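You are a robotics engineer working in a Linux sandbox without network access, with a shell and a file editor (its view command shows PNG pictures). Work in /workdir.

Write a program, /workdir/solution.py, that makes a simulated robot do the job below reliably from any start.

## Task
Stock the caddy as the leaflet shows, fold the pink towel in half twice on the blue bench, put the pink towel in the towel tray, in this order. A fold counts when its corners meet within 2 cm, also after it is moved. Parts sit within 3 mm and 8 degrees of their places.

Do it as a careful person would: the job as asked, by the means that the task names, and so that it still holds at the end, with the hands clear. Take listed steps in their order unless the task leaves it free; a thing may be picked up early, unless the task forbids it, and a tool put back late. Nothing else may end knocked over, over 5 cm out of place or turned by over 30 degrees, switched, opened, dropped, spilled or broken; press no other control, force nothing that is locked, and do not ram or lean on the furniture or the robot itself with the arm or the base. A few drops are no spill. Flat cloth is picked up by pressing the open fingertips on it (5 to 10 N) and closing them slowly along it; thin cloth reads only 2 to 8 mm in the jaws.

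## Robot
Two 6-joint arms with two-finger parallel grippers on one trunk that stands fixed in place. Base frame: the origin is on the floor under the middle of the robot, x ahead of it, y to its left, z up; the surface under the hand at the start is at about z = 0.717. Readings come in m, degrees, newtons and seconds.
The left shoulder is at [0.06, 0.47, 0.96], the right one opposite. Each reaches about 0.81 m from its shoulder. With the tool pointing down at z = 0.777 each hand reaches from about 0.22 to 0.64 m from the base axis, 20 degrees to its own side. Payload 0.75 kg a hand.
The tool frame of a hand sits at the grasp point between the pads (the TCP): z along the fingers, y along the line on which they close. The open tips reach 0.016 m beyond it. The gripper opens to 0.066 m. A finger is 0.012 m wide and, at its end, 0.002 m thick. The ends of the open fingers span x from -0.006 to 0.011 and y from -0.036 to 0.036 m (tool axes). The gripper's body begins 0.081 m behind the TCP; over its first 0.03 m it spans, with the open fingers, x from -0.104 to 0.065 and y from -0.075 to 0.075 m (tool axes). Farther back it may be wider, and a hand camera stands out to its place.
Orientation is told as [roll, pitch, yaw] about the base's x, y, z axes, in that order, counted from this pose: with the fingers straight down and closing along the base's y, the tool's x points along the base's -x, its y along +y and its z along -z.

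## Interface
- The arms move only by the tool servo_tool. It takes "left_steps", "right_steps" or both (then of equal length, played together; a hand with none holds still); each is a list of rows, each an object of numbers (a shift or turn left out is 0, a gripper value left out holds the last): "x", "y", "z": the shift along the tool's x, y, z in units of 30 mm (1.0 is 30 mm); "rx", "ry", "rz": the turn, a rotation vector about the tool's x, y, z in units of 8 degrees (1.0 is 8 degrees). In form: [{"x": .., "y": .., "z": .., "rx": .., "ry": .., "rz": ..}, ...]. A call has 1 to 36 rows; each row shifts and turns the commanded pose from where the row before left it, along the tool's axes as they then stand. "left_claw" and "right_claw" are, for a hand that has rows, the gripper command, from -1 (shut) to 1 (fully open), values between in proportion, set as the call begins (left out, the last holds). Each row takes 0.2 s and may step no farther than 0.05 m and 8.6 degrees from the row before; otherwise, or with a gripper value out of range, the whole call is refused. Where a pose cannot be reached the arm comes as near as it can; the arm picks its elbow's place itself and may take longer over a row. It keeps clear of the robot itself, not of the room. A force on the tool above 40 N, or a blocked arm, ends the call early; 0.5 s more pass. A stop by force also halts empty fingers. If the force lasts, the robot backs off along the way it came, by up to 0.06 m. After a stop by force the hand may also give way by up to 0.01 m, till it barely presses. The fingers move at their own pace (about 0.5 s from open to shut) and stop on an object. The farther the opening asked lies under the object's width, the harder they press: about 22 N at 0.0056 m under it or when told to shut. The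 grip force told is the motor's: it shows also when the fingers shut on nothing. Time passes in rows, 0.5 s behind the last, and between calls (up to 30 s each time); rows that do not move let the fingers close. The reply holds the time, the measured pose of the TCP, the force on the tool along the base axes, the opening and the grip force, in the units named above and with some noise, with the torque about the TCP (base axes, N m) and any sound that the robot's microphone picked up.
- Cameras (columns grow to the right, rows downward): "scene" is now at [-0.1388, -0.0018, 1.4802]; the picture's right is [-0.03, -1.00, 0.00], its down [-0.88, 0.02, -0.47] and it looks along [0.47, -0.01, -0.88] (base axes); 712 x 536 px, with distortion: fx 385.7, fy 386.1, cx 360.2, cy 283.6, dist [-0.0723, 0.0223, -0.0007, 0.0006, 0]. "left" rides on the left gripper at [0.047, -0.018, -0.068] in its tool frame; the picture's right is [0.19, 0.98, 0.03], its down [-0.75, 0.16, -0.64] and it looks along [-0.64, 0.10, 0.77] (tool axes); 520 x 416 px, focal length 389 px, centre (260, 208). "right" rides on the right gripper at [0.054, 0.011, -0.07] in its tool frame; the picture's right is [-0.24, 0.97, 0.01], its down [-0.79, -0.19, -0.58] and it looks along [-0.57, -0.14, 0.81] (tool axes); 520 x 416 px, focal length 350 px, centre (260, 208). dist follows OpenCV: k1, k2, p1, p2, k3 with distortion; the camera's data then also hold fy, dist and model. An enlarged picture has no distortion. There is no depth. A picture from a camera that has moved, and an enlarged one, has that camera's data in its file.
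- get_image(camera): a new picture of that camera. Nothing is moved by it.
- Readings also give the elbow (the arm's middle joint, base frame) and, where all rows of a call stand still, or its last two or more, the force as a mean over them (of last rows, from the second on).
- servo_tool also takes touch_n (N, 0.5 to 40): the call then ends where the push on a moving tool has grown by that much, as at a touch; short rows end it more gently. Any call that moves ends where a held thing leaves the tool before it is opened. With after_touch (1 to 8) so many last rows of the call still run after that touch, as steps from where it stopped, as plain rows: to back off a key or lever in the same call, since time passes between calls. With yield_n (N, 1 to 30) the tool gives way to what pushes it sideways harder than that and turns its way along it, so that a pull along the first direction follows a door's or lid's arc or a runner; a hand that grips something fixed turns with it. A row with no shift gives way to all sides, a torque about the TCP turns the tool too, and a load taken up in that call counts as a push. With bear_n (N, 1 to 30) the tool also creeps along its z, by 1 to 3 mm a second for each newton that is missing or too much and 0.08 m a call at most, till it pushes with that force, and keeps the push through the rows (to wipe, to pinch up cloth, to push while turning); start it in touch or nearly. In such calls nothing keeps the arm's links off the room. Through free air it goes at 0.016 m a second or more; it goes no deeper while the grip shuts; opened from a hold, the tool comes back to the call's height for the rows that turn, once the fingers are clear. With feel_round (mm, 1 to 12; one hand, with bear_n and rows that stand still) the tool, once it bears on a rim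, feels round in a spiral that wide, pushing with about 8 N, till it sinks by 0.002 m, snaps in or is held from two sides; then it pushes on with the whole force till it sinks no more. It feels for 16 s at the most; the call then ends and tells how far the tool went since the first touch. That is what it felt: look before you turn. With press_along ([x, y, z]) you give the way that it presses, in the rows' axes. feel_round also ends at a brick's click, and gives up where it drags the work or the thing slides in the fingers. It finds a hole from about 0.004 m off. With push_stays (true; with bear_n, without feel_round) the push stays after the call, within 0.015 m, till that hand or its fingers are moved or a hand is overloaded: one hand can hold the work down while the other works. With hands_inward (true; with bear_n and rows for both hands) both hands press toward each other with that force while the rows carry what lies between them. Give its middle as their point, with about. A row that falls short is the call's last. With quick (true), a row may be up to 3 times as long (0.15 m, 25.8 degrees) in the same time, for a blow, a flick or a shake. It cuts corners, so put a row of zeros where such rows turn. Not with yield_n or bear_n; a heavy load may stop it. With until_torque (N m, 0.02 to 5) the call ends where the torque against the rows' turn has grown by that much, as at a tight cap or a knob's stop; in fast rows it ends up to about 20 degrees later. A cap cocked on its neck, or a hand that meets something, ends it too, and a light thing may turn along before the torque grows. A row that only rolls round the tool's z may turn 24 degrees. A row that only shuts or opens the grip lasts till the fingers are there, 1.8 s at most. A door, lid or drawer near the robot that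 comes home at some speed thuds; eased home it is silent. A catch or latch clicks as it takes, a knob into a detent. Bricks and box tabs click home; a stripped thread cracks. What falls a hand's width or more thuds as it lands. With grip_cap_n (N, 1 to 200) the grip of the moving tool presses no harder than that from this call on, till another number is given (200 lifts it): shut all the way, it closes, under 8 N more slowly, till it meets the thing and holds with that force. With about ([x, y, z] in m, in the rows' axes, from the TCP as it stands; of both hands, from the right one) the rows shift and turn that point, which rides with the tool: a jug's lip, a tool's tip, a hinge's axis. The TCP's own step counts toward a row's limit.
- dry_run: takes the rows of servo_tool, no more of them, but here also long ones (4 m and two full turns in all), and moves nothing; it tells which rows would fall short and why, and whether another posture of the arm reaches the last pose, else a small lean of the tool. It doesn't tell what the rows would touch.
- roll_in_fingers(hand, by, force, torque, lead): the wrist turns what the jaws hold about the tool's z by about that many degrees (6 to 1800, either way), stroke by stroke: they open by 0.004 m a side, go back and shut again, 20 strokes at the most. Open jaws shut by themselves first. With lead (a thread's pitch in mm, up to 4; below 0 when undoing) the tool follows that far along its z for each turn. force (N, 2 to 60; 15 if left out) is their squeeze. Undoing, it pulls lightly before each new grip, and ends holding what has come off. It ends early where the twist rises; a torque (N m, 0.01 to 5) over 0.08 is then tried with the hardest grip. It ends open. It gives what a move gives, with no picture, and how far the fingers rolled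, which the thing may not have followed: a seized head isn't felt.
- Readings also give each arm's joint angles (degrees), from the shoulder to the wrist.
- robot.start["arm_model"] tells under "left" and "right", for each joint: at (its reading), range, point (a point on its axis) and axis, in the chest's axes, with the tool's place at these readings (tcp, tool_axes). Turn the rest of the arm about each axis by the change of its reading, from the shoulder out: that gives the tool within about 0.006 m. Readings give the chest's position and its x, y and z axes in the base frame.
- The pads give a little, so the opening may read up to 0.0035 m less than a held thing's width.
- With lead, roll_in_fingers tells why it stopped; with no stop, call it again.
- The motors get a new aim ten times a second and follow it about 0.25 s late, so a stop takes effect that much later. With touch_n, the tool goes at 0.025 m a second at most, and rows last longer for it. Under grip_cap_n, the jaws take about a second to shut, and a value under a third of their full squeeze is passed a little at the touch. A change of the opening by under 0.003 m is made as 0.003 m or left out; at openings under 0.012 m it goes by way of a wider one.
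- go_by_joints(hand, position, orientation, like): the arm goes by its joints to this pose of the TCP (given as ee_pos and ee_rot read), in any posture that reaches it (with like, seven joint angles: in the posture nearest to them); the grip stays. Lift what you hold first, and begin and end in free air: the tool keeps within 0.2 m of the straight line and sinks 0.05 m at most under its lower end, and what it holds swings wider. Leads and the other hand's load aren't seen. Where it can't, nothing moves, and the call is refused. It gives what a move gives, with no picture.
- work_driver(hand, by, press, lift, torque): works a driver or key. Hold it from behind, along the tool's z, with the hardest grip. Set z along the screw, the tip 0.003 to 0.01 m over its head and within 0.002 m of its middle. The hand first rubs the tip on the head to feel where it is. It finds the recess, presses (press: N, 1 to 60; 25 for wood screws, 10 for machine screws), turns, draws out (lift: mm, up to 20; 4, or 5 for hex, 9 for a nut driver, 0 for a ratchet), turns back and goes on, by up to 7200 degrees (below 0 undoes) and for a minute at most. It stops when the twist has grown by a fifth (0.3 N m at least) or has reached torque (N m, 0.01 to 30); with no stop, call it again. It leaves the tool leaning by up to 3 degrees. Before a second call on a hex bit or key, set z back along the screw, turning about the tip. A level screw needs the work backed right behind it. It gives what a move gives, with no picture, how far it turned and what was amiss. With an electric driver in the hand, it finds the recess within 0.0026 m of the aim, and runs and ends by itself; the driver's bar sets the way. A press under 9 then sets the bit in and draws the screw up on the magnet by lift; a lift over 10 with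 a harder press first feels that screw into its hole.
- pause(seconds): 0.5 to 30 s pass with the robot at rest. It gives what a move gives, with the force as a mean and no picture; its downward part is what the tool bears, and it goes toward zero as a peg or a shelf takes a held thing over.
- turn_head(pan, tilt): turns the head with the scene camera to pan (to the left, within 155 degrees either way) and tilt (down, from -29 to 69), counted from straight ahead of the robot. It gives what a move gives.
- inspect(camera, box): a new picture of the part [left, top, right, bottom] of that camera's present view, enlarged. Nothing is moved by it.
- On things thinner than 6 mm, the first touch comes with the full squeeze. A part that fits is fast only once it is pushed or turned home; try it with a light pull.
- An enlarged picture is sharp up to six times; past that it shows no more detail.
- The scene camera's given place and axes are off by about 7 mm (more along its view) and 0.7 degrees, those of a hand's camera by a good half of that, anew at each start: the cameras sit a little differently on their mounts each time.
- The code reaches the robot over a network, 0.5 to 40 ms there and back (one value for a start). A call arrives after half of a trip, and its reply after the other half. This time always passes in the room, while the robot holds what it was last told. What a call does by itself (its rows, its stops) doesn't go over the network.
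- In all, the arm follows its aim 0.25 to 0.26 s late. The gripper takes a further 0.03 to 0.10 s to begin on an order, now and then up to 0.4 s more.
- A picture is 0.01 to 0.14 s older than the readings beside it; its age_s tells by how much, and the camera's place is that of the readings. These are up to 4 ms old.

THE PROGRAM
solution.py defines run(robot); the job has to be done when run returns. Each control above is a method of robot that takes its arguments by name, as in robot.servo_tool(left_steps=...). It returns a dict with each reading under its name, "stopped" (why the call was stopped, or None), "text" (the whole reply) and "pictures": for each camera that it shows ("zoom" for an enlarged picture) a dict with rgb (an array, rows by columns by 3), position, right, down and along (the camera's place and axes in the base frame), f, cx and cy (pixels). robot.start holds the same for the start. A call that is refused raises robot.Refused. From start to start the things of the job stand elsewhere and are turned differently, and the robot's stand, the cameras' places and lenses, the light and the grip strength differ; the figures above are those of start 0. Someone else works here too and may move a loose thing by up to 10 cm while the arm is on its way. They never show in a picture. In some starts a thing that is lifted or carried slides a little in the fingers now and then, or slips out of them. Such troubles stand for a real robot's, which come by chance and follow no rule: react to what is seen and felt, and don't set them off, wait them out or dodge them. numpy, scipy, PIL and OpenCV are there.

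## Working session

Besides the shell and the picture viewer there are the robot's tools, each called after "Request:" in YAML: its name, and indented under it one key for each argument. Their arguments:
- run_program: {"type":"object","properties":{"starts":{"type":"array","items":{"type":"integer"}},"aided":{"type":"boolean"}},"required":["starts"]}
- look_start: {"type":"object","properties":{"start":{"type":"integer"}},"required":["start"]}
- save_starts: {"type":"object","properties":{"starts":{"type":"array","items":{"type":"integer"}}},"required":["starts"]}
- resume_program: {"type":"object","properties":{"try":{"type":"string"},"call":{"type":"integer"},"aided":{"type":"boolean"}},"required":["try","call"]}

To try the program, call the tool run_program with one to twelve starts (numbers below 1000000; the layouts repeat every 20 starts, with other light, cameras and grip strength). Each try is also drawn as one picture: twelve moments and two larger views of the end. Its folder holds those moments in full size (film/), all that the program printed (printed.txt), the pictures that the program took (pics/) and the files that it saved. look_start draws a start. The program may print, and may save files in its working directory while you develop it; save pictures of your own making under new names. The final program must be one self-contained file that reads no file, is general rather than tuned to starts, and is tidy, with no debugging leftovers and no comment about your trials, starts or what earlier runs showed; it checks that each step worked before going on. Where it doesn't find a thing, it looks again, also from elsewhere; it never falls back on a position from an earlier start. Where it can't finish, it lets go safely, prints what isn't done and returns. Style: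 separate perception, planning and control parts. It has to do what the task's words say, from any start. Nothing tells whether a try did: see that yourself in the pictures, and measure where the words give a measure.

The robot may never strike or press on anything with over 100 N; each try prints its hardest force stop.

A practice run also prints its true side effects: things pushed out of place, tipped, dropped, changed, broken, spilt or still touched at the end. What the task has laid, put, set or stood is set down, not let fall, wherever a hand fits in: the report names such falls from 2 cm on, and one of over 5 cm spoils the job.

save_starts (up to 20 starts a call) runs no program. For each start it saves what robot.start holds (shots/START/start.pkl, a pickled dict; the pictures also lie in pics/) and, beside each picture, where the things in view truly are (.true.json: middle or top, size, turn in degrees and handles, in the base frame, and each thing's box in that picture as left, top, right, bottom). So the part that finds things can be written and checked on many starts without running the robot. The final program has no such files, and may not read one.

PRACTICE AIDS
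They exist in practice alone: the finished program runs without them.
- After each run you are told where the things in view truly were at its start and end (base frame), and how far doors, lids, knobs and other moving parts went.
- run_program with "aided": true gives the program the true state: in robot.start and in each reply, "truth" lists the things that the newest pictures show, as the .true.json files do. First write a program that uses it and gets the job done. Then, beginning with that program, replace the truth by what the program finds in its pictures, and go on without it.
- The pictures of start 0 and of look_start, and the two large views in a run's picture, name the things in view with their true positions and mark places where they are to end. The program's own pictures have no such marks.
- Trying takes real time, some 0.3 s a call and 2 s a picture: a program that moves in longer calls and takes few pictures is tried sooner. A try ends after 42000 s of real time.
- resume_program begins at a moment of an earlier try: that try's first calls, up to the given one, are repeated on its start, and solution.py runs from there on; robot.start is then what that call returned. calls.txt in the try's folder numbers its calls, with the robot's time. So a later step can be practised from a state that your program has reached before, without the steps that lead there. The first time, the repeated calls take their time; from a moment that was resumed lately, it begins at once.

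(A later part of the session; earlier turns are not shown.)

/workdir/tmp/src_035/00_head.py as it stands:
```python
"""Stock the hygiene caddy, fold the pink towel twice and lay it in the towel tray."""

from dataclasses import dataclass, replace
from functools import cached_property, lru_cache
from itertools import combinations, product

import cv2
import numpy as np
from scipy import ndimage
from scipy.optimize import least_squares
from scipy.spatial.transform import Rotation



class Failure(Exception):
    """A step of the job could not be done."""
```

```bash
cd /workdir && cat src/00_head.py src/05_models.py src/10_geometry.py
```

```text
"""Stock the hygiene caddy, fold the pink towel twice and lay it in the towel tray."""

from contextlib import suppress
from dataclasses import dataclass, replace
from functools import cached_property, lru_cache
from itertools import combinations, product

import cv2
import numpy as np
from scipy import ndimage
from scipy.optimize import least_squares
from scipy.spatial.transform import Rotation



class Failure(Exception):
    """A step of the job could not be done."""

# ======================================================================
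# Shapes of the gripper and of the things (metres; the caddy and its
# parts share one scale, which is measured at each start)
# ======================================================================

# The point midway between the fingertips' ends, in the tool frame.
TIP = np.array([0.0033, 0.0, 0.0163])
# Sections of a finger: distance behind its end, x from and to, y from and to beyond the opening.
FINGER_SECTIONS = ((0.0, -0.0016, 0.0083, 0.0, 0.0018),
                   (0.041, -0.0160, 0.0240, 0.004, 0.0200),
                   (0.058, -0.0230, 0.0330, 0.006, 0.0260),
                   (0.070, -0.0270, 0.0330, 0.007, 0.0270))
# Edges of a finger's outline as its camera sees it, with the finger on their one side.
FINGER_OUTLINE = (((0.0143, 0.0151, -0.0137), (0.0083, 0.00174, 0.0163)),
                  ((0.0083, -0.0001, 0.0163), (-0.0016, -0.0001, 0.0163)),
                  ((-0.0016, -0.0001, 0.0163), (-0.01213, 0.00284, -0.0137)))
# The gripper's body: boxes in the tool frame, from corner to corner.
GRIPPER_BOXES = (((-0.040, -0.075, -0.111), (0.040, 0.075, -0.081)),
                 ((-0.104, -0.024, -0.150), (0.000, 0.024, -0.085)))
FULL_OPENING = 0.066
# How far the joints' readings and a camera's told mount may be off.
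JOINT_SPREAD = np.radians([1.0, 0.5, 0.5, 4.0, 1.5, 3.0])
MOUNT_SPREAD = np.array([0.004, 0.004, 0.005, 0.007, 0.007, 0.007])

# Pixels by which a soft lens widens a line.
BLUR_ALLOWANCE = 1.2
# Hue and its tolerance, in degrees.
HUES = {"blue": (220, 22), "green": (142, 28), "red": (2, 13), "yellow": (51, 13),
        "orange": (27, 11), "purple": (264, 22)}
# The grey to which a camera's picture of the board is balanced.
BOARD_GREY = np.array([125.0, 128.0, 130.0])
BOARD_THICKNESS = 0.008
TOWEL_SIDE, CLOTH_THICKNESS = 0.31, 0.004
TRAY_FLOOR, TRAY_RIM = 0.004, 0.019

# The caddy's frame: the middle of its top, x from its front to its back, y to its left.
CADDY_SIZE = np.array([0.120, 0.230, 0.024])
# Rings round the holes: colour, x, y, radius.
RINGS = (("blue", 0.02381, 0.07878, 0.02806), ("green", 0.02742, 0.01459, 0.02306),
         ("red", 0.02994, -0.03959, 0.01756), ("yellow", 0.03037, -0.08676, 0.01405),
         ("orange", -0.03505, 0.04113, 0.01557), ("orange", -0.03468, 0.00097, 0.01557),
         ("purple", -0.03229, -0.04218, 0.01907), ("purple", -0.03187, -0.08835, 0.01907))
RING_CENTRES = np.array([[x, y, 0.0] for _, x, y, _ in RINGS])
HOLES = (*(ring[:3] for ring in RINGS), ("white", -0.03845, 0.08526))
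HOLE_DEPTH = 0.016
# The board reaches at least this far before the caddy's middle, and is as wide as the caddy.
BOARD_FRONT = 0.27


@dataclass(frozen=True)
class Kind:
    """A kind of part.

    Its profile runs from the foot up: height and radius in millimetres, and what the side
    shows below that height. The radius is laid round a core rectangle with these half sides."""
    name: str
    colour: str
    count: int
    grip_height: float
    profile: tuple
    core: tuple = (0, 0)
    bore: float = 0

    @property
    def radius(self):
        return self.profile[2][1]


PAINT, LABEL, GLASS = 1, 0, 2
TUB = Kind("polish tub", "green", 1, 29, (
    (0, 18.5, PAINT), (1.3, 19.8, PAINT), (7.5, 20.2, PAINT), (25.3, 20.2, LABEL),
    (40.6, 19.8, PAINT), (42, 18.5, PAINT)))
BEAKER = Kind("mouthwash beaker", "blue", 1, 56, (
    (0, 23.5, PAINT), (1.5, 25, PAINT), (72, 25, PAINT)), bore=23)
TUBE = Kind("microbrush tube", "yellow", 1, 48, (
    (0, 9.5, PAINT), (1.4, 11, PAINT), (19.4, 11.2, PAINT), (43.6, 11.2, LABEL),
    (62.5, 10.9, PAINT), (64, 9.5, PAINT)))
TIMER = Kind("brushing timer", "red", 1, 57, (
    (0, 13.5, PAINT), (1, 14.5, PAINT), (8.4, 14.5, PAINT), (35, 14.5, GLASS),
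    (61.6, 14.5, LABEL), (68.2, 14.5, PAINT), (70, 13, PAINT)))
BOTTLE = Kind("varnish bottle", "orange", 2, 35, (
    (0, 11, PAINT), (1.3, 12.2, PAINT), (9.7, 12.6, PAINT), (29, 12.6, LABEL), (41.1, 12.3, PAINT),
    (43, 11.2, PAINT), (43, 8.4, PAINT), (58.2, 8.4, PAINT), (60, 6.6, PAINT)))
FLOSS = Kind("floss dispenser", "white", 1, 32, (
    (0, 1, PAINT), (2, 2.5, PAINT), (44.3, 2.5, PAINT), (46, 1.2, PAINT)), core=(6.5, 17.5))
POT = Kind("mixing pot", "purple", 2, 26, (
    (0, 14.5, PAINT), (1.2, 16, PAINT), (36, 16, PAINT)), bore=14)
LEAFLET_STEPS = ((TUB, BEAKER), (TUBE, TIMER), (BOTTLE, FLOSS), (POT,))
KINDS = {kind.colour: kind for step in LEAFLET_STEPS for kind in step}

# Roughly the bench's height, as the task tells it; only a first guess for the search.
TOLD_BENCH_HEIGHT = 0.717


# ======================================================================
# Geometry and kinematics
# ======================================================================

UP = np.array([0.0, 0.0, 1.0])
FINGERS_DOWN = np.diag([-1.0, 1.0, -1.0])


def unit(v):
    v = np.asarray(v, float)
    return v / np.maximum(np.linalg.norm(v, axis=-1, keepdims=True), 1e-12)


def wrap(angle, period=2 * np.pi):
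    return (angle + period / 2) % period - period / 2


def heading(angle):
    return np.array([np.cos(angle), np.sin(angle), 0.0])


def bearing(v):
    return float(np.arctan2(v[1], v[0]))


def flat_distance(a, b):
    return float(np.hypot(a[0] - b[0], a[1] - b[1]))


def at_height(point, height):
    return np.array([point[0], point[1], height])


def turn(rotvec):
    return cv2.Rodrigues(np.asarray(rotvec, float))[0]


def rotvec(rotation):
    return Rotation.from_matrix(rotation).as_rotvec()


def pose(position, rotation=np.eye(3)):
    T = np.eye(4)
    T[:3, :3], T[:3, 3] = rotation, position
    return T


def twist(six):
    return pose(six[:3], turn(six[3:6]))


def inverse(T):
    return pose(-T[:3, :3].T @ T[:3, 3], T[:3, :3].T)


def apply(T, points):
    return np.asarray(points, float) @ T[:3, :3].T + T[:3, 3]


def shifted(T, by):
    return pose(T[:3, 3] + by, T[:3, :3])


def yaw_of(T):
    """The turn of a hand about the vertical, read from its closing line."""
    return float(np.arctan2(-T[0, 1], T[1, 1]))


def between(A, B, share):
    """A hand pose on the way from A to B; the wrist never turns through the back."""
    yaw_a, yaw_b = yaw_of(A), yaw_of(B)
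    tilt_a, tilt_b = turn(-UP * yaw_a) @ A[:3, :3], turn(-UP * yaw_b) @ B[:3, :3]
    tilt = tilt_a @ turn(share * rotvec(tilt_a.T @ tilt_b))
    return pose(A[:3, 3] + share * (B[:3, 3] - A[:3, 3]),
                turn(UP * (yaw_a + share * (yaw_b - yaw_a))) @ tilt)


def hand_rotation(yaw, lean=0.0):
    """Fingers down, turned by yaw, their tips leaning ahead about the closing line."""
    return turn(UP * yaw) @ turn([0.0, -lean, 0.0]) @ FINGERS_DOWN


def tips_at(point, yaw, lean=0.0):
    rotation = hand_rotation(yaw, lean)
    return pose(point - rotation @ TIP, rotation)


def plumb(T):
    """The hand's pose, turned about its fingertips until the fingers point straight down."""
    return tips_at(apply(T, TIP), yaw_of(T))


def circle(count):
    a = np.arange(count) * 2 * np.pi / count
    return np.stack([np.cos(a), np.sin(a), 0 * a], -1)


class Chain:
    """The six joints of one arm, from the robot's own arm model."""

    def __init__(self, model, chest):
        self.used = [i for i, axis in enumerate(model["axis"]) if np.any(axis)]
        self.axes = unit(np.array(model["axis"])[self.used]) @ chest[:3, :3].T
        self.points = apply(chest, np.array(model["point"])[self.used])
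        self.home = np.radians(model["at"])[self.used]
        self.limits = np.radians(model["range"])[self.used]
        tool = Rotation.from_matrix(np.array(model["tool_axes"]).T).as_matrix()
        self.tool = chest @ pose(model["tcp"], tool)
        self.shoulder = self.points[1]
        self.wrist_in_tool = apply(inverse(self.tool), self.points[4])
        self.stretch = (np.linalg.norm(self.points[2] - self.points[1])
                        + np.linalg.norm(self.points[4] - self.points[2]))

    def forward(self, q, jacobian=False):
        R, p = np.eye(3), np.zeros(3)
        axes, points = [], []
        for axis, point, angle in zip(self.axes, self.points, q - self.home):
            axes.append(R @ axis)
            points.append(R @ point + p)
            R = R @ turn(axis * angle)
            p = points[-1] - R @ point
        T = pose(p, R) @ self.tool
        if not jacobian:
            return T
        return T, np.vstack([np.cross(axes, T[:3, 3] - np.array(points)).T, np.array(axes).T])

    def solve(self, T, seed):
        q = np.array(seed, float)
        for _ in range(60):
            now, J = self.forward(q, True)
            error = np.r_[T[:3, 3] - now[:3, 3], rotvec(T[:3, :3] @ now[:3, :3].T)]
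            if np.abs(error).max() < 2e-6:
                break
            step = np.linalg.solve(J.T @ J + 1e-6 * np.eye(6), J.T @ error)
            q += step * min(1.0, 0.3 / np.abs(step).max())
        return q

    def spare_reach(self, T):
        """How much farther the wrist could be from the shoulder at this tool pose."""
        return self.stretch - np.linalg.norm(apply(T, self.wrist_in_tool) - self.shoulder)


class Body:
    """An arm as it truly is: its chain, its joints' offsets and its camera's mount."""

    def __init__(self, chain, told_mount):
        self.chain = chain
        self.told_mount = told_mount
        self.errors = np.zeros(12)

    def mount(self, errors=None):
        return self.told_mount @ twist((self.errors if errors is None else errors)[6:])

    def tool(self, joints, errors=None):
        return self.chain.forward(joints + (self.errors if errors is None else errors)[:6])

    def joints_for(self, T, seed):
        return self.chain.solve(T, seed + self.errors[:6]) - self.errors[:6]

    def takes(self, T, joints):
        """Whether these joint angles lie within their ranges and give this pose."""
        inside = np.minimum(joints - self.chain.limits[:, 0], self.chain.limits[:, 1] - joints)
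        return inside.min() > np.radians(3) and np.linalg.norm(self.tool(joints) - T) < 1e-3

    def reaches(self, T, spare=0.02):
        if self.chain.spare_reach(T) < spare:
            return False
        halfway = self.joints_for(between(self.chain.tool, T, 0.5), self.chain.home)
        return self.takes(T, self.joints_for(T, halfway))

    def passes(self, *stops):
        """Whether the arm gets through these poses with its wrist never nearly straight."""
        joints = self.chain.home
        for (A, B), share in product(zip((self.chain.tool, *stops), stops), (0.25, 0.5, 0.75, 1.0)):
            joints = self.joints_for(between(A, B, share), joints)
            if joints[4] < np.radians(12) or not self.takes(between(A, B, share), joints):
                return False
        return True


def finger_corners(opening, side):
    """Corners of one wedge-shaped finger's hull, in the tool frame."""
    corners = []
    for back, x_low, x_high, inner, outer in FINGER_SECTIONS:
        corners += [[x, side * (opening / 2 + y), TIP[2] - back]
                    for x in (x_low, x_high) for y in (inner, outer)]
    return np.array(corners)
```

```bash
cd /workdir && cat src/50_task.py
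```

```text
# ======================================================================
# The job
# ======================================================================

# Distance, yaw, lean and roll of the looks at the caddy that calibrate the left arm.
CALIBRATION_LOOKS = ((0.40, 0, 10, 0), (0.30, -70, 0, 0), (0.27, -40, -18, 0), (0.30, 0, -8, -18),
                     (0.24, 0, 0, 0), (0.27, 80, -8, 0), (0.33, 35, 10, 10))
# The same for looks at the board, each after its target in the caddy's frame.
CADDY_LOOK = (0.0, 0.0, 0.27, -10, -8, 0)
BOARD_LOOKS = ((-0.17, 0.0, 0.40, 0, -22, 0), (-0.22, 0.06, 0.33, 0, -25, 6),
               (-0.22, -0.06, 0.33, 0, -25, -6), (-0.14, 0.0, 0.34, -40, 0, 0))
FURTHER_LOOKS = ((-0.2, 0.06, 0.33, 60, -5, 0), (0.03, 0.0, 0.33, 70, -10, 0),
                 (-0.05, -0.18, 0.33, -20, -20, 0), (-0.2, -0.18, 0.33, -60, -20, 0))
PART_GRIP = 18
MOST_SETBACKS = 12
# Where a part is tried, relative to the middle of its hole.
ENTRY_TRIES = (*np.zeros((3, 3)), *(0.0018 * circle(4)), *(0.003 * circle(6)))


def look_at(arm, target, distance, yaw, lean, roll, lowest):
    """Takes the camera to a view of the target, the hand no lower than this, and looks."""
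    T = viewpoint(arm.body, target, distance, yaw, lean, roll)
    T[2, 3] = max(T[2, 3], lowest)
    arm.move(within_reach(arm.body, T), rest=4)
    return arm.look()


def search_caddy(arm, view, height, scale=1.0):
    """A view that shows the caddy, this one or another, and the caddy as it is seen there."""
    lookouts = [pose([0.33, y, height + 0.3], hand_rotation(0.0, np.radians(lean)))
                for lean in (-5, -25) for y in (0.32, 0.2, 0.44, 0.0)]
    while True:
        caddy = find_caddy(view, height, scale)
        if caddy:
            return view, caddy
        if not lookouts:
            raise Failure("the caddy was not found")
        arm.move(within_reach(arm.body, lookouts.pop(0)), rest=4)
        view = arm.look()


class Stocking:
    """Fills the caddy with one arm."""

    def __init__(self, arm):
        self.arm, self.body = arm, arm.body
        self.caddy, self.loose, self.filled = None, [], []
        # The part in the hand (tool frame), and where its foot last was.
        self.held, self.last_foot = None, np.zeros(3)

    def seated(self, but=None):
        return [self.caddy.part_in(hole) for hole in without(self.filled, but)]

    def parts(self):
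        return self.loose + self.seated()

    def clear_height(self):
        """Above the tops of all parts."""
        tops = [part.hull()[:, 2].max() for part in (self.caddy.part_in(HOLES[0]), *self.loose)]
        return max(tops) + 0.014

    def stands_on_board(self, part):
        return part.tilt < 0.07 and abs(part.foot[2] - self.caddy.board_height) < 0.005

    def measure(self):
        """Finds the caddy and the parts, and calibrates the arm on them."""
        arm, height = self.arm, TOLD_BENCH_HEIGHT + 0.03
        for farther in (0.0, 0.03, -0.02):
            view, caddy = search_caddy(arm, arm.look(), height)
            arm.balance = arm.balance * board_balance(view, caddy)
            middle = view.on_level(view.project(caddy.frame[:3, 3]), height)
            views = [look_at(arm, middle, distance + farther, *angles, height + 0.12)
                     for distance, *angles in CALIBRATION_LOOKS]
            found = [(v, v.project(seen.point(RING_CENTRES)))
                     for v in (view, *views) if (seen := find_caddy(v, height))]
            if len(found) < 6:
                continue
            self.caddy, miss = calibrate_on_caddy(self.body, views, found, caddy)
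            note("calib", len(found), miss, np.degrees(self.body.errors[:6]), self.body.errors[6:] * 1e3, self.caddy.scale, self.caddy.frame[:3, 3] * 1e3)
            if miss < 2.0:
                board_views = self.survey()
                self.caddy, miss = calibrate_on_caddy(self.body, views + board_views, found, self.caddy,
                                                      list(filter(self.stands_on_board, self.loose)))
                note("calib", len(found), miss, np.degrees(self.body.errors[:6]), self.body.errors[6:] * 1e3, self.caddy.scale, self.caddy.frame[:3, 3] * 1e3)
                KEEP['left'] = self.body.errors; KEEP['caddy'] = (self.caddy.frame, self.caddy.scale); KEEP['left_balance'] = arm.balance
                return self.read_board(board_views)
            self.body.errors = np.zeros(12)
        raise Failure("the caddy could not be measured")

    def find_caddy_again(self):
        """After somebody has moved it."""
        caddy = self.caddy
        for distance in (0.42, 0.28):
            view = look_at(self.arm, caddy.point([0.03, 0, 0]), distance, 0, -10, 0,
                           self.clear_height() + 0.09)
            view, seen = search_caddy(self.arm, view, caddy.top, caddy.scale)
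            middle = view.on_level(view.project(seen.frame[:3, 3]), caddy.top)
            caddy = levelled(Caddy(pose(middle, seen.frame[:3, :3]), caddy.scale))
        return caddy

    def look(self, x, y, distance, turned, lean, roll):
        yaw = np.degrees(bearing(self.caddy.frame[:3, 0])) + turned
        return look_at(self.arm, apply(self.caddy.frame, [x, y, 0]), distance, yaw, lean, roll,
                       self.clear_height() + 0.04)

    def survey(self):
        """Sees anew where the caddy and all parts are; returns the views of the board."""
        close = self.look(*CADDY_LOOK)
        self.caddy = track_caddy(close, self.caddy, self.seated(), self.loose) or self.find_caddy_again()
        views = []
        for looks in (BOARD_LOOKS, FURTHER_LOOKS):
            views += [self.look(*how) for how in looks]
            self.read_board([close, *views])
            if len(self.parts()) == len(HOLES):
                break
        return views

    def read_board(self, views):
        self.filled = [hole for hole in HOLES if seat_evidence(views, self.caddy, hole, self.seated(hole))
                       > (0.45 if hole in self.filled else 0.72)]
        wanted = [KINDS[hole[0]] for hole in HOLES if hole not in self.filled]
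        self.loose = find_parts(views, self.caddy, wanted, self.seated())
        note("BOARD", len(self.filled), len(self.loose), [(p.kind.colour, round(np.degrees(p.tilt)), mm(p.middle)) for p in self.loose if not self.stands_on_board(p)])

    def over(self, T):
        """The pose, lifted until the whole hand is clear of the parts' tops."""
        lowest = apply(T, hand_points(self.body, FULL_OPENING))[:, 2].min()
        return shifted(T, UP * max(0.0, self.clear_height() - lowest))

    def run(self):
        self.measure()
        for _ in range(len(HOLES) + MOST_SETBACKS):
            try:
                self.work_on(self.open_holes())
                if not self.open_holes():
                    return self.check_all()
            except Failure as failure:
                note("FAIL", failure)
                self.let_go()
                self.survey()
                if not self.open_holes():
                    return
        raise Failure("the " + KINDS[self.open_holes()[0][0]].name + " could not be seated")

    def open_holes(self):
        """The empty holes of the leaflet's first step that has any."""
        steps = ([hole for hole in HOLES if KINDS[hole[0]] in step and hole not in self.filled]
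                 for step in LEAFLET_STEPS)
        return next(filter(None, steps), [])

    def work_on(self, holes):
        """Fills one of these holes or, if a part for them has fallen over, rights that."""
        due = [part for part in self.loose if any(part.kind.colour == hole[0] for hole in holes)]
        strays = [part for part in due if not self.stands_on_board(part)]
        if strays:
            due = [self.examine(strays[0])]
            if due[0].tilt >= UPRIGHT:
                return self.set_right(due[0])
        if not due:
            raise Failure("a part was not found")
        others = [part for part in self.parts() if part not in due]
        self.seat(*plan_step(self.body, self.caddy, holes, due, others)[1:])

    def examine(self, part):
        """Looks at a stray part from close by, from both of its ends and from a side."""
        natural = bearing(part.middle - self.body.chain.shoulder)
        turns = np.clip(wrap(bearing(part.frame[:3, 2]) - natural + np.array([0, np.pi])), -2.2, 2.2)
        views = [look_at(self.arm, part.middle, 0.23, np.degrees(natural + turned), 0, 0, self.clear_height() + 0.03)
                 for turned in np.linspace(*turns, 3)]
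        self.loose.remove(part)
        fit = fit_either_way(part, views, self.parts(), self.last_foot)
        if fit.share < 0.45:
            raise Failure(f"the {part.kind.name} is not where it was")
        self.loose.append(fit.part)
        return fit.part

    def set_right(self, part):
        self.loose.remove(part)
        plan = plan_righting(self.body, part, self.caddy, self.parts())
        self.take(part, plan)
        self.put_down(plan.goal)

    def seat(self, part, hole):
        self.loose.remove(part)
        part = self.approach(part, plan_seating(self.body, part, self.caddy, hole, self.parts()))
        plan = plan_seating(self.body, part, self.caddy, hole, self.parts())
        in_caddy = inverse(self.caddy.frame) @ plan.goal
        self.take(part, plan)
        self.carry(plan.goal)
        self.aim(in_caddy)
        self.enter(self.caddy.frame @ in_caddy)
        self.set_down(self.caddy.frame @ in_caddy)
        self.check_seat(hole)

    def approach(self, part, plan):
        """The part as it is seen from close by."""
        hand = tips_at(part.middle, 0.0) if plan.take is None else plan.take
        self.arm.move(self.over(drawn_back(hand)), rest=3, opening=FULL_OPENING)
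        fit = fit_part(part, [self.arm.look()], standing_freedom(part.kind), self.parts())
        note(part.kind.name, "hover", fit.agreeing, fit.sought, (fit.part.foot - part.foot) * 1e3)
        if fit.share < 0.4:
            raise Failure(f"the {part.kind.name} is not where it was")
        return fit.part

    def take(self, part, plan):
        arm, hand = self.arm, plan.take
        if plan.merit < -0.012:
            raise Failure(f"the fingers cannot get at the {part.kind.name}")
        note("PLAN", part.kind.colour, mm(plan.merit), [np.degrees([yaw_of(T), np.arcsin(T[:3, 2] @ heading(yaw_of(T)))]).round() for T in (hand, plan.goal @ inverse(part.frame) @ hand)], round(np.degrees(part.tilt)), round(np.degrees(part.at(plan.goal).tilt)))
        by_way = [self.over(plumb(hand))] if part.tilt >= UPRIGHT else []
        arm.move(*by_way, self.over(hand), opening=opening_for(part, hand, TAKING_PLAY))
        over = part.hull()[:, 2].max() + 0.005 - apply(hand, TIP)[2]
        if not arm.lower(hand, (over + 0.012, over, 0.007, 0.0)) or arm.miss(hand, TIP)[1] > 0.007:
            raise Failure(f"the fingers did not get round the {part.kind.name}")
        note("at grasp", np.array(arm.miss(hand, TIP)) * 1e3)
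        arm.grip(0.0, rest=4, grip_cap_n=PART_GRIP)
        self.held = centred(part.at(inverse(arm.where()) @ part.frame))
        self.check_hold()

    def holds(self):
        return self.held is not None and -0.005 < self.arm.opening() - self.held.width(np.eye(4)) < 0.003

    def check_hold(self):
        if not self.holds():
            raise Failure(f"the {self.held.kind.name} is not in the hand")
        self.last_foot = apply(self.arm.where(), self.held.foot)

    def see_in_hand(self, in_hole=False):
        self.check_hold()
        view = self.arm.look()
        self.held = fit_held_part(replace(self.held, seated=in_hole), view, self.parts())
        return view

    def hand_for(self, goal, above=0.0):
        """The hand's pose with the held part in this frame, or so far above it."""
        return shifted(goal @ inverse(self.held.frame), UP * above)

    def carry(self, goal):
        way = carry_way(self.body, self.held, self.arm.where(), self.hand_for(goal), self.caddy, self.parts())
        for piece in (way[:1], *np.array_split(way[1:], len(way) // 6)):
            whole = self.arm.move(*piece, speed=0.08)
            note("way", np.array(self.arm.miss(piece[-1], self.held.foot)) * 1e3)
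            self.check_hold()
            if not whole:
                raise Failure(f"the {self.held.kind.name} met something on its way")

    def aim(self, in_caddy):
        """Sees, from over the hole, how the part sits in the hand and where exactly the caddy is."""
        over = self.hand_for(self.caddy.frame @ in_caddy, HOLE_DEPTH * self.caddy.scale + 0.026)
        self.arm.move(over, speed=0.05, rest=3)
        view = self.see_in_hand()
        caddy = track_caddy(view, self.caddy, self.seated(),
                            [self.held.at(view.tool @ self.held.frame), *self.loose])
        if caddy is None:
            raise Failure("the caddy is not where it was")
        self.caddy = caddy

    def enter(self, goal):
        """Brings the part's foot into the mouth of its hole; on the rim, lifts and tries again."""
        arm, depth = self.arm, HOLE_DEPTH * self.caddy.scale
        for aside in ENTRY_TRIES:
            arm.lower(shifted(self.hand_for(goal, depth), aside), (0.013,))
            self.see_in_hand()
            rim = shifted(self.hand_for(goal, depth), aside)
            arm.lower(rim, (0.004,))
            for _ in range(3):
                self.check_hold()
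                short = arm.press(shifted(rim, -0.007 * UP), self.held.foot)
                note("entering", (apply(arm.where(), self.held.foot) - apply(rim, self.held.foot)) * 1e3, arm.read("force"))
                if short < 0.003:
                    break
            self.see_in_hand(in_hole=True)
            if apply(arm.where(), self.held.foot)[2] < self.caddy.top - 0.004:
                return
            arm.move(shifted(arm.where(), 0.022 * UP), speed=0.05)
        raise Failure(f"the {self.held.kind.name} does not go into its hole")

    def set_down(self, goal):
        """Lowers the part until it stands, and leaves it."""
        arm, held, home = self.arm, self.held, self.hand_for(goal)
        for _ in range(4):
            short = arm.press(shifted(home, -0.002 * UP), held.foot)
            note("home", (apply(arm.where(), held.foot) - apply(home, held.foot)) * 1e3, arm.read("force"))
            if short < 0.004:
                break
        self.held, self.last_foot = None, goal[:3, 3]
        arm.grip(opening_for(held, np.eye(4), RELEASE_PLAY), rest=3)
        arm.move(shifted(home, UP * 0.012), speed=0.04)
        arm.move(self.over(home), speed=0.08)

    def put_down(self, goal):
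        """Brings the held part to a place on the board."""
        self.carry(goal)
        self.see_in_hand()
        self.arm.lower(self.hand_for(goal), (0.005,))
        self.loose.append(self.held.at(goal))
        self.set_down(goal)
        self.arm.move(self.over(plumb(self.arm.where())), opening=FULL_OPENING)

    def check_seat(self, hole):
        self.arm.move(drawn_back(self.arm.where()), rest=4, opening=FULL_OPENING)
        if seat_evidence([self.arm.look()], self.caddy, hole, self.parts()) < 0.65:
            raise Failure(f"the {KINDS[hole[0]].name} does not sit in its hole")
        self.filled.append(hole)

    def check_all(self):
        view = self.look(*CADDY_LOOK)
        if any(seat_evidence([view], self.caddy, hole, self.seated(hole)) < 0.5 for hole in HOLES):
            raise Failure("a part no longer sits in its hole")

    def let_go(self):
        """Sets down what the hand still holds, and lifts the hand clear."""
        arm = self.arm
        if self.holds():
            part = self.held.at(arm.where() @ self.held.frame)
            with suppress(Failure):
                self.put_down(part.resting_at(free_spots(part, self.caddy, self.parts(), 1)[0]).frame)
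        self.held = None
        arm.grip(arm.opening() + 0.008)
        arm.move(shifted(self.over(arm.where()), 0.02 * UP), speed=0.08)
        arm.move(plumb(arm.where()), opening=FULL_OPENING)
```

```bash
cd /workdir && cat src/30_plan.py src/40_control.py
```

```text
# ======================================================================
# Planning: where to look from
# ======================================================================

def viewpoint(body, target, distance, yaw, lean, roll=0.0):
    """The hand pose (angles in degrees) whose camera sees the target between the fingertips."""
    rotation = hand_rotation(*np.radians([yaw, lean])) @ turn([np.radians(roll), 0.0, 0.0])
    eye = body.mount()[:3, 3]
    return pose(target - rotation @ (eye + distance * unit(TIP - eye)), rotation)


def within_reach(body, T):
    """The pose, or the nearest to it on the way to an easy one that the arm does reach."""
    shoulder = body.chain.shoulder
    outward = bearing(T[:3, 3] - shoulder)
    easy = pose([*(shoulder + 0.35 * heading(outward))[:2], min(T[2, 3], shoulder[2] + 0.05)],
                hand_rotation(outward))
    for share in np.linspace(0, 1, 21):
        if body.reaches(between(T, easy, share), 0.03):
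            return between(T, easy, share)
    return easy


def drawn_back(T):
    """A pose from which the camera has in view what lies under the fingers at this one."""
    return shifted(T, -0.035 * heading(yaw_of(T)))


def parking_pose(body):
    """High beside the own shoulder, clear of the work and of the other arm."""
    shoulder = body.chain.shoulder
    return pose(shoulder + [0.25, 0.06 * np.sign(shoulder[1]), 0.06], hand_rotation(0.0))


# ======================================================================
# Planning: how to take a part and how to set it in
# ======================================================================

# The gap between a finger and the part before the grip and after it.
TAKING_PLAY, RELEASE_PLAY = 0.006, 0.003
AMPLE_ROOM = 0.012
WIDEST_GRIP = 0.056
# A part that leans by less than this is handled as a standing one.
UPRIGHT = np.radians(14)
CARRY_CLEARANCE = 0.012


@dataclass
class Transfer:
    """The hand's pose where it takes a part, and the frame in which the part is to end."""
    take: np.ndarray = None
    goal: np.ndarray = None
    merit: float = -1.0


def hand_points(body, opening):
    """Points on the fingers' edges, on the gripper's body and round the camera, in the tool frame."""
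    def box(low, high):
        return np.array(list(product(*np.linspace(low, high, 4).T[:2], (low[2], high[2]))))

    points = [box(*corners) for corners in GRIPPER_BOXES]
    points.append(apply(body.mount(), box((-0.023, -0.023, -0.025), (0.023, 0.023, 0.004))))
    for side in (-1, 1):
        sections = finger_corners(opening, side).reshape(-1, 2, 2, 3)
        across = np.linspace(sections[:, 0], sections[:, 1], 4, axis=1)
        points += [np.linspace(a, b, n) for a, b, n in zip(across, across[1:], (11, 3, 2))]
    return np.concatenate([p.reshape(-1, 3) for p in points])


def opening_for(part, hand, play):
    return min(part.width(hand) + 2 * play, FULL_OPENING)


def hand_on(part, yaw, lean):
    """The hand's pose with its fingertips on a part's sides."""
    point = apply(part.frame, UP * part.kind.grip_height * part.scale / 1000)
    if part.tilt > np.radians(70):
        point = part.middle + (point - part.middle) @ heading(yaw) * heading(yaw) / 2 - 0.003 * UP
    return tips_at(point, yaw, lean)


def grips(part):
    """Lists of hand poses; all poses of a list leave the part sitting alike in the fingers."""
    axes = part.frame[:3, :3].T
    if part.tilt < UPRIGHT:
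        groups = ([bearing(axis) + np.array([0, np.pi]) for axis in axes[:2]] if any(part.kind.core)
                  else [np.radians(np.arange(-150, 151, 10))])
        return [[hand_on(part, yaw, lean) for yaw in yaws]
                for yaws, lean in product(groups, np.radians([0, 8, 16, 24, 32]))]
    if not any(part.kind.core):
        axes = [UP, unit(np.cross(UP, axes[2])), axes[2]]
    return [[hand_on(part, bearing(axis) + quarter, lean)]
            for axis, width in zip(axes, part.size) if abs(axis[2]) < 0.35 and width < WIDEST_GRIP
            for quarter, lean in product((np.pi / 2, -np.pi / 2), np.radians([-45, -35, -18, 0, 18, 35, 45]))]


def roomiest(body, hands, opening, things):
    """The merits and numbers of the hand poses in reach, first those that leave the things most room."""
    spares = np.array([body.chain.spare_reach(hand) for hand in hands])
    twists = np.abs([yaw_of(hand) - bearing(hand[:3, 3] - body.chain.shoulder) for hand in hands])
    shape = hand_points(body, opening)
    points = np.array([apply(hand, shape) for hand in hands])
    low = points[..., 2] < max(thing.hull()[:, 2].max() for thing in things) + AMPLE_ROOM
    room = np.full(low.shape, AMPLE_ROOM)
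    room[low] = np.min([thing.distance_to(points[low]) for thing in things], 0)
    merits = np.minimum(room.min(1), AMPLE_ROOM) - 0.002 * twists - 0.15 * np.maximum(0.055 - spares, 0)
    return [(merits[n], n) for n in np.argsort(-merits) if spares[n] > 0.032 and twists[n] < 2.3]


def takes(body, part, things):
    """For each way of holding a part the merit and pose of the best grip, the best first."""
    found = []
    for hands in grips(part):
        for merit, n in roomiest(body, hands, opening_for(part, hands[0], TAKING_PLAY), things):
            if body.passes(plumb(hands[n]), hands[n]):
                found.append((merit - 0.006 * np.arccos(-hands[n][2, 2] * 0.9999), hands[n]))
                break
    return sorted(found, key=lambda take: -take[0])


def plan_transfer(body, part, goals, things):
    """The best way to bring a part into any of these frames."""
    best = Transfer()
    for taking, take in takes(body, part, things):
        puts = [goal @ inverse(part.frame) @ take for goal in goals]
        if taking < best.merit - 0.002 or puts[0][2, 2] > -np.cos(np.radians(59)):
            continue
        for putting, n in roomiest(body, puts, opening_for(part, take, RELEASE_PLAY), things)[:20]:
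            merit = 0.8 * min(taking, putting) + 0.2 * max(taking, putting)
            if merit > best.merit and body.passes(take, puts[n], plumb(puts[n])):
                best = Transfer(take, goals[n], merit)
    return best


def spun(frame, about, count):
    """The frame, turned in so many equal steps about the vertical through a point."""
    return [pose(about, turn(UP * 2 * np.pi * n / count)) @ pose(-about) @ frame for n in range(count)]


def plan_seating(body, part, caddy, hole, others):
    seat = caddy.seat(hole)
    return plan_transfer(body, part, spun(seat, seat[:3, 3], 2 if any(part.kind.core) else 36), [caddy, *others])


def free_spots(part, caddy, others, count):
    """Places on the board that are far from the other parts and near to this one."""
    spots = caddy.point(plane_grid(pose([-0.17, 0, -CADDY_SIZE[2]]), 0.06, 0.08, 0.02)).reshape(-1, 3)
    room = np.min([np.full(len(spots), 0.06)]
                  + [other.distance_to(spots + 0.01 * UP) for other in others], 0)
    return spots[np.argsort(0.08 * np.linalg.norm(spots - part.middle, axis=1) - room)[:count]]


def plan_standing(body, part, caddy, others):
    """How to stand a part up on a free place of the board."""
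    goals = [goal for spot in free_spots(part, caddy, others, 6) for goal in spun(pose(spot), spot, 18)]
    return plan_transfer(body, part, goals, [caddy, *others])


def plan_righting(body, part, caddy, others):
    """How to stand a fallen part up or, where it lies too ill for that, to lay it better."""
    direct = plan_standing(body, part, caddy, others)
    if direct.merit > -0.002:
        return direct
    places = []
    for spot in free_spots(part, caddy, others, 3):
        for goal in spun(part.resting_at(spot).frame, spot, 8):
            if all(other.distance_to(part.at(goal).hull()).min() > 0.006 for other in others):
                places.append((plan_standing(body, part.at(goal), caddy, others).merit, goal))
    merit, goal = max(places, key=lambda place: place[0], default=(-1.0, None))
    if merit <= direct.merit:
        return direct
    return max(direct, plan_transfer(body, part, [goal], [caddy, *others]), key=lambda plan: plan.merit)


def plan_step(body, caddy, holes, loose, seated):
    """Of one step of the leaflet, the part and hole to do first: (merit, part, hole)."""
    choices = [(-np.inf if holes else AMPLE_ROOM, None, None)]
    for hole, part in product(holes, loose):
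        if part.kind.colour == hole[0]:
            rest = without(loose, part)
            now = plan_seating(body, part, caddy, hole, rest + seated).merit
            later = plan_step(body, caddy, without(holes, hole), rest, seated + [caddy.part_in(hole)])[0]
            way = flat_distance(part.foot, caddy.part_in(hole).foot)
            choices.append((min(now, max(later, -1.0)) + 0.01 * now - 0.003 * way * len(holes), part, hole))
    return max(choices, key=lambda choice: choice[0])


# ======================================================================
# Planning: a low way for a carried part, so that it would not fall far
# ======================================================================

class Terrain:
    """The heights of the board, the caddy and the parts, each widened by a margin."""
    CELL = 0.002

    def __init__(self, caddy, parts):
        self.middle = caddy.frame[:2, 3]
        heights = np.full((600, 600), caddy.board_height, np.float32)
        for hull in sorted((thing.hull() for thing in (caddy, *parts)), key=lambda hull: hull[:, 2].max()):
            cv2.fillConvexPoly(heights, cv2.convexHull(np.int32(self.cells(hull).round())), hull[:, 2].max())
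        self.heights = cv2.dilate(heights, cv2.getStructuringElement(cv2.MORPH_ELLIPSE, (7, 7)))

    def cells(self, points):
        return (points[..., :2] - self.middle) / self.CELL + 300

    def lift(self, points):
        """By how much each cloud of points has to be raised to rest on the terrain."""
        return (pick(self.heights, self.cells(points)) - points[..., 2]).max(-1)


def cheapest_route(cost, start, end):
    """The cells along the cheapest way through a grid."""
    steps = [step for step in product((-1, 0, 1), repeat=2) if any(step)]
    cost = np.pad(cost, (0, 1), constant_values=np.inf)
    total = np.full(cost.shape, np.inf)
    total[end] = 0.0
    for _, step in product(range(len(cost)), steps):
        total = np.minimum(total, np.roll(total, step, (0, 1)) + cost * np.hypot(*step))
    route = [start]
    while route[-1] != end:
        route.append(min((tuple(np.add(route[-1], step)) for step in steps), key=total.__getitem__))
    return tuple(np.transpose(route))


def carry_way(body, held, start, end, caddy, others):
    """Hand poses from over the start to over the end that keep a held part just clear of all things."""
    terrain = Terrain(caddy, others)
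    shape = np.vstack([hand_points(body, held.width(np.eye(4)))[1::2], held.hull()[::3], held.foot])
    a, b = apply(start, held.middle), apply(end, held.middle)

    def rotations(shares):
        return np.array([between(start, end, share)[:3, :3] for share in shares])

    def clouds(turns):
        return (shape - held.middle) @ turns.transpose(0, 2, 1)

    local = plane_grid(pose([-0.11, -0.04, 0]), 0.2, 0.2, 0.006)
    grid = caddy.point(local)
    behind, ahead = (np.linalg.norm((grid - point)[..., :2], axis=-1) for point in (a, b))
    stage = np.round(8 * behind / (behind + ahead + 1e-6)).astype(int)
    rise = terrain.lift(grid[..., None, :] + clouds(rotations(np.linspace(0, 1, 9)))[stage])
    off_board = (np.abs(local[..., 1]) > CADDY_SIZE[1] / 2 - 0.02) | (local[..., 0] < 0.02 - BOARD_FRONT)
    cost = 1 + ((rise - rise.min()) / 0.01) ** 2 + 8 * off_board
    route = cheapest_route(cost + ndimage.gaussian_filter(cost, 1.0),
                           *(np.unravel_index(d.argmin(), d.shape) for d in (behind, ahead)))
    places = np.vstack([a, ndimage.gaussian_filter1d(grid[route], 1.0, axis=0, mode="nearest")[1:-1], b])
    shares = np.linspace(0, 1, max(len(places) // 2, 10))
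    places = np.transpose([np.interp(shares, np.linspace(0, 1, len(places)), p) for p in places.T])
    turns = rotations(shares)
    heights = places[:, 2] + terrain.lift(places[:, None] + clouds(turns)) + CARRY_CLEARANCE
    return [pose(at_height(place, height) - rotation @ held.middle, rotation)
            for place, height, rotation in zip(places, ndimage.maximum_filter1d(heights, 3), turns)]
# ======================================================================
# Control
# ======================================================================

# Friction: a joint trails its command by its play, which grows with each metre that the arm
# is stretched out; so does the shoulder's droop.
PLAY = np.radians([0.25, 0.2, 0.4, 0.15, 0.15, 0.15])
PLAY_PER_METRE = np.radians([0.0, 1.0, 0.0, 0.0, 0.0, 0.0])
DROOP_PER_METRE = np.radians([0.0, -1.2, 0.0, 0.0, 0.0, 0.0])
# The share of a joint's miss that is added to its later commands.
LEARNING = np.array([0.6, 0.7, 0.7, 0.4, 0.4, 0.4])
# Newton metres that a joint gives for each radian by which its command leads it.
STIFFNESS = np.array([43.0, 265.0, 227.0, 10.0, 37.0, 10.0])
MOST_ROWS = 36


class Arm:
    """One arm. Poses given to it and by it are true ones, as far as it is calibrated."""

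    def __init__(self, rig, side):
        self.rig, self.side = rig, side
        start = rig.robot.start
        chest = pose(start["chest position"],
                     Rotation.from_matrix(np.array(start["chest axes"]).T).as_matrix())
        self.body = Body(Chain(start["arm_model"][side], chest),
                         inverse(self.reading()) @ told_camera(start["pictures"][side]))
        self.command = self.reading()
        self.bias = np.zeros(6)
        self.balance = np.ones(3)

    def read(self, name):
        return self.rig.state[f"{self.side}_{name}"]

    def reading(self):
        rotation = Rotation.from_euler("xyz", self.read("ee_rot"), degrees=True).as_matrix()
        return pose(self.read("ee_pos"), rotation @ FINGERS_DOWN)

    def joints(self):
        chain = self.body.chain
        return chain.solve(self.reading(), np.radians(self.read("joint angles"))[chain.used])

    def where(self):
        return self.body.tool(self.joints())

    def opening(self):
        return self.read("finger_gap")

    def view_of(self, picture):
        return View(picture, self.body, self.joints(), self.opening(), self.balance)

    def look(self):
        return self.view_of(self.rig.robot.get_image(camera=self.side)["pictures"][self.side])

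    def friction(self, T):
        """Each joint's play with the hand at this pose, and the middle of that play."""
        stretch = flat_distance(T[:3, 3], self.body.chain.shoulder)
        return PLAY + PLAY_PER_METRE * stretch, self.bias + DROOP_PER_METRE * stretch

    def give(self, joints):
        """How far the joints' commands lead them for each newton with which the tips push down."""
        tool, J = self.body.chain.forward(joints + self.body.errors[:6], jacobian=True)
        return J.T @ np.r_[-UP, np.cross(tool[:3, :3] @ TIP, -UP)] / STIFFNESS

    def commands_for(self, path, push=0.0):
        """Commanded poses that take the hand along a path, leading each joint by its play and
        by what it takes to push down with so many newtons."""
        q = self.joints()
        lead = self.body.chain.solve(self.command, q) - q - self.friction(self.command)[1]
        commands = []
        for T in path:
            before, q = q, self.body.joints_for(T, q)
            play, middle = self.friction(T)
            lead = np.clip(np.clip(lead, -play, play) + 5 * (q - before), -play, play)
            commands.append(self.body.chain.forward(q + middle + lead + push * self.give(q)))
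        return commands

    def harder(self, newtons):
        """The command with which the tips push down by so many newtons more."""
        q = self.joints()
        return self.body.chain.forward(self.body.chain.solve(self.command, q) + newtons * self.give(q))

    def learn(self, target):
        q = self.joints()
        miss = np.clip(self.body.joints_for(target, q) - q, -0.012, 0.012)
        self.bias = self.bias + LEARNING * miss

    def move(self, *stops, **options):
        """Goes through the stops in straight lines; False if the move was cut short."""
        return self.rig.move({self: stops}, **options)

    def grip(self, opening, rest=2, **options):
        return self.rig.grip([self], opening, rest, **options)

    def miss(self, target, point):
        """How far a point of the tool is beside its target, and how far above it."""
        error = apply(self.where(), point) - apply(target, point)
        return float(np.hypot(*error[:2])), float(error[2])

    def press(self, target, point):
        """Goes gently down to a target that may be blocked; how far above it the hand stays."""
        self.move(target, speed=0.03, free=False)
        short = self.miss(target, point)[1]
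        self.learn(shifted(target, UP * short))
        return short

    def lower(self, target, heights):
        """Comes down over a target in stages, each of which corrects the one before."""
        return all(self.move(shifted(target, UP * height), speed=0.03 + 1.5 * (height - heights[-1]))
                   for height in heights)


def rows_for(A, B, speed):
    swing = 4 * np.linalg.norm(rotvec(A[:3, :3].T @ between(A, B, 0.25)[:3, :3]))
    return max(np.linalg.norm(B[:3, 3] - A[:3, 3]) / (0.2 * speed), swing / np.radians(6.5), 1)


def trace_paths(ways, speed):
    """For each list of stops the poses, one for each row, along straight lines through them."""
    legs = [list(zip(stops, stops[1:])) for stops in ways]
    counts = np.ceil(np.max([[rows_for(A, B, speed) for A, B in way] for way in legs], 0)).astype(int)
    return [[between(A, B, (k + 1) / rows) for (A, B), rows in zip(way, counts) for k in range(rows)]
            for way in legs]


def row_between(A, B):
    step = inverse(A) @ B
    values = np.r_[step[:3, 3] / 0.03, np.degrees(rotvec(step[:3, :3])) / 8]
    return dict(zip(("x", "y", "z", "rx", "ry", "rz"), map(float, values)))


def rows_needed(A, B):
    step = inverse(A) @ B
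    return int(max(np.linalg.norm(step[:3, 3]) / 0.048,
                   np.linalg.norm(rotvec(step[:3, :3])) / np.radians(8.3))) + 1


class Rig:
    """The robot with both arms and its newest readings."""

    def __init__(self, robot):
        self.robot, self.state = robot, robot.start
        self.left, self.right = Arm(self, "left"), Arm(self, "right")

    def move(self, stops, speed=0.17, rest=1, opening=None, pushes=None, free=True, **options):
        """Takes each arm through its stops, all in the same time; False if that was cut short."""
        arms = list(stops)
        paths = trace_paths([[arm.where(), *stops[arm]] for arm in arms], speed)
        whole = self.play({arm: arm.commands_for(path + path[-1:] * rest, pushes[arm] if pushes else 0.0)
                           for arm, path in zip(arms, paths)}, opening, **options)
        if whole and free and not pushes:
            for arm in arms:
                arm.learn(stops[arm][-1])
        return whole

    def grip(self, arms, opening, rest=2, **options):
        return self.play({arm: [arm.command] * rest for arm in arms}, opening, **options)

    def play(self, commands, opening, **options):
        """Plays equally long lists of commanded poses; False if that was cut short."""
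        arms = list(commands)
        steps, last = [], [arm.command for arm in arms]
        for poses in zip(*commands.values()):
            count = max(rows_needed(A, B) for A, B in zip(last, poses))
            steps += [[between(A, B, (k + 1) / count) for A, B in zip(last, poses)]
                      for k in range(count)]
            last = poses
        return all(self._call(arms, steps[first:first + MOST_ROWS], opening, options)
                   for first in range(0, len(steps), MOST_ROWS))

    def _call(self, arms, steps, opening, options):
        call = dict(options)
        for arm, poses in zip(arms, zip(*steps)):
            call[f"{arm.side}_steps"] = [row_between(A, B)
                                         for A, B in zip((arm.command, *poses), poses)]
            if opening is not None:
                call[f"{arm.side}_claw"] = float(2 * np.clip(opening / FULL_OPENING, 0, 1) - 1)
        self.state = self.robot.servo_tool(**call)
        whole = not self.state["stopped"] and "out of reach" not in self.state["text"]
        for arm, last in zip(arms, steps[-1]):
            arm.command = last
            if not whole:
                arm.command, arm.bias = arm.reading(), np.zeros(6)
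        return whole
```

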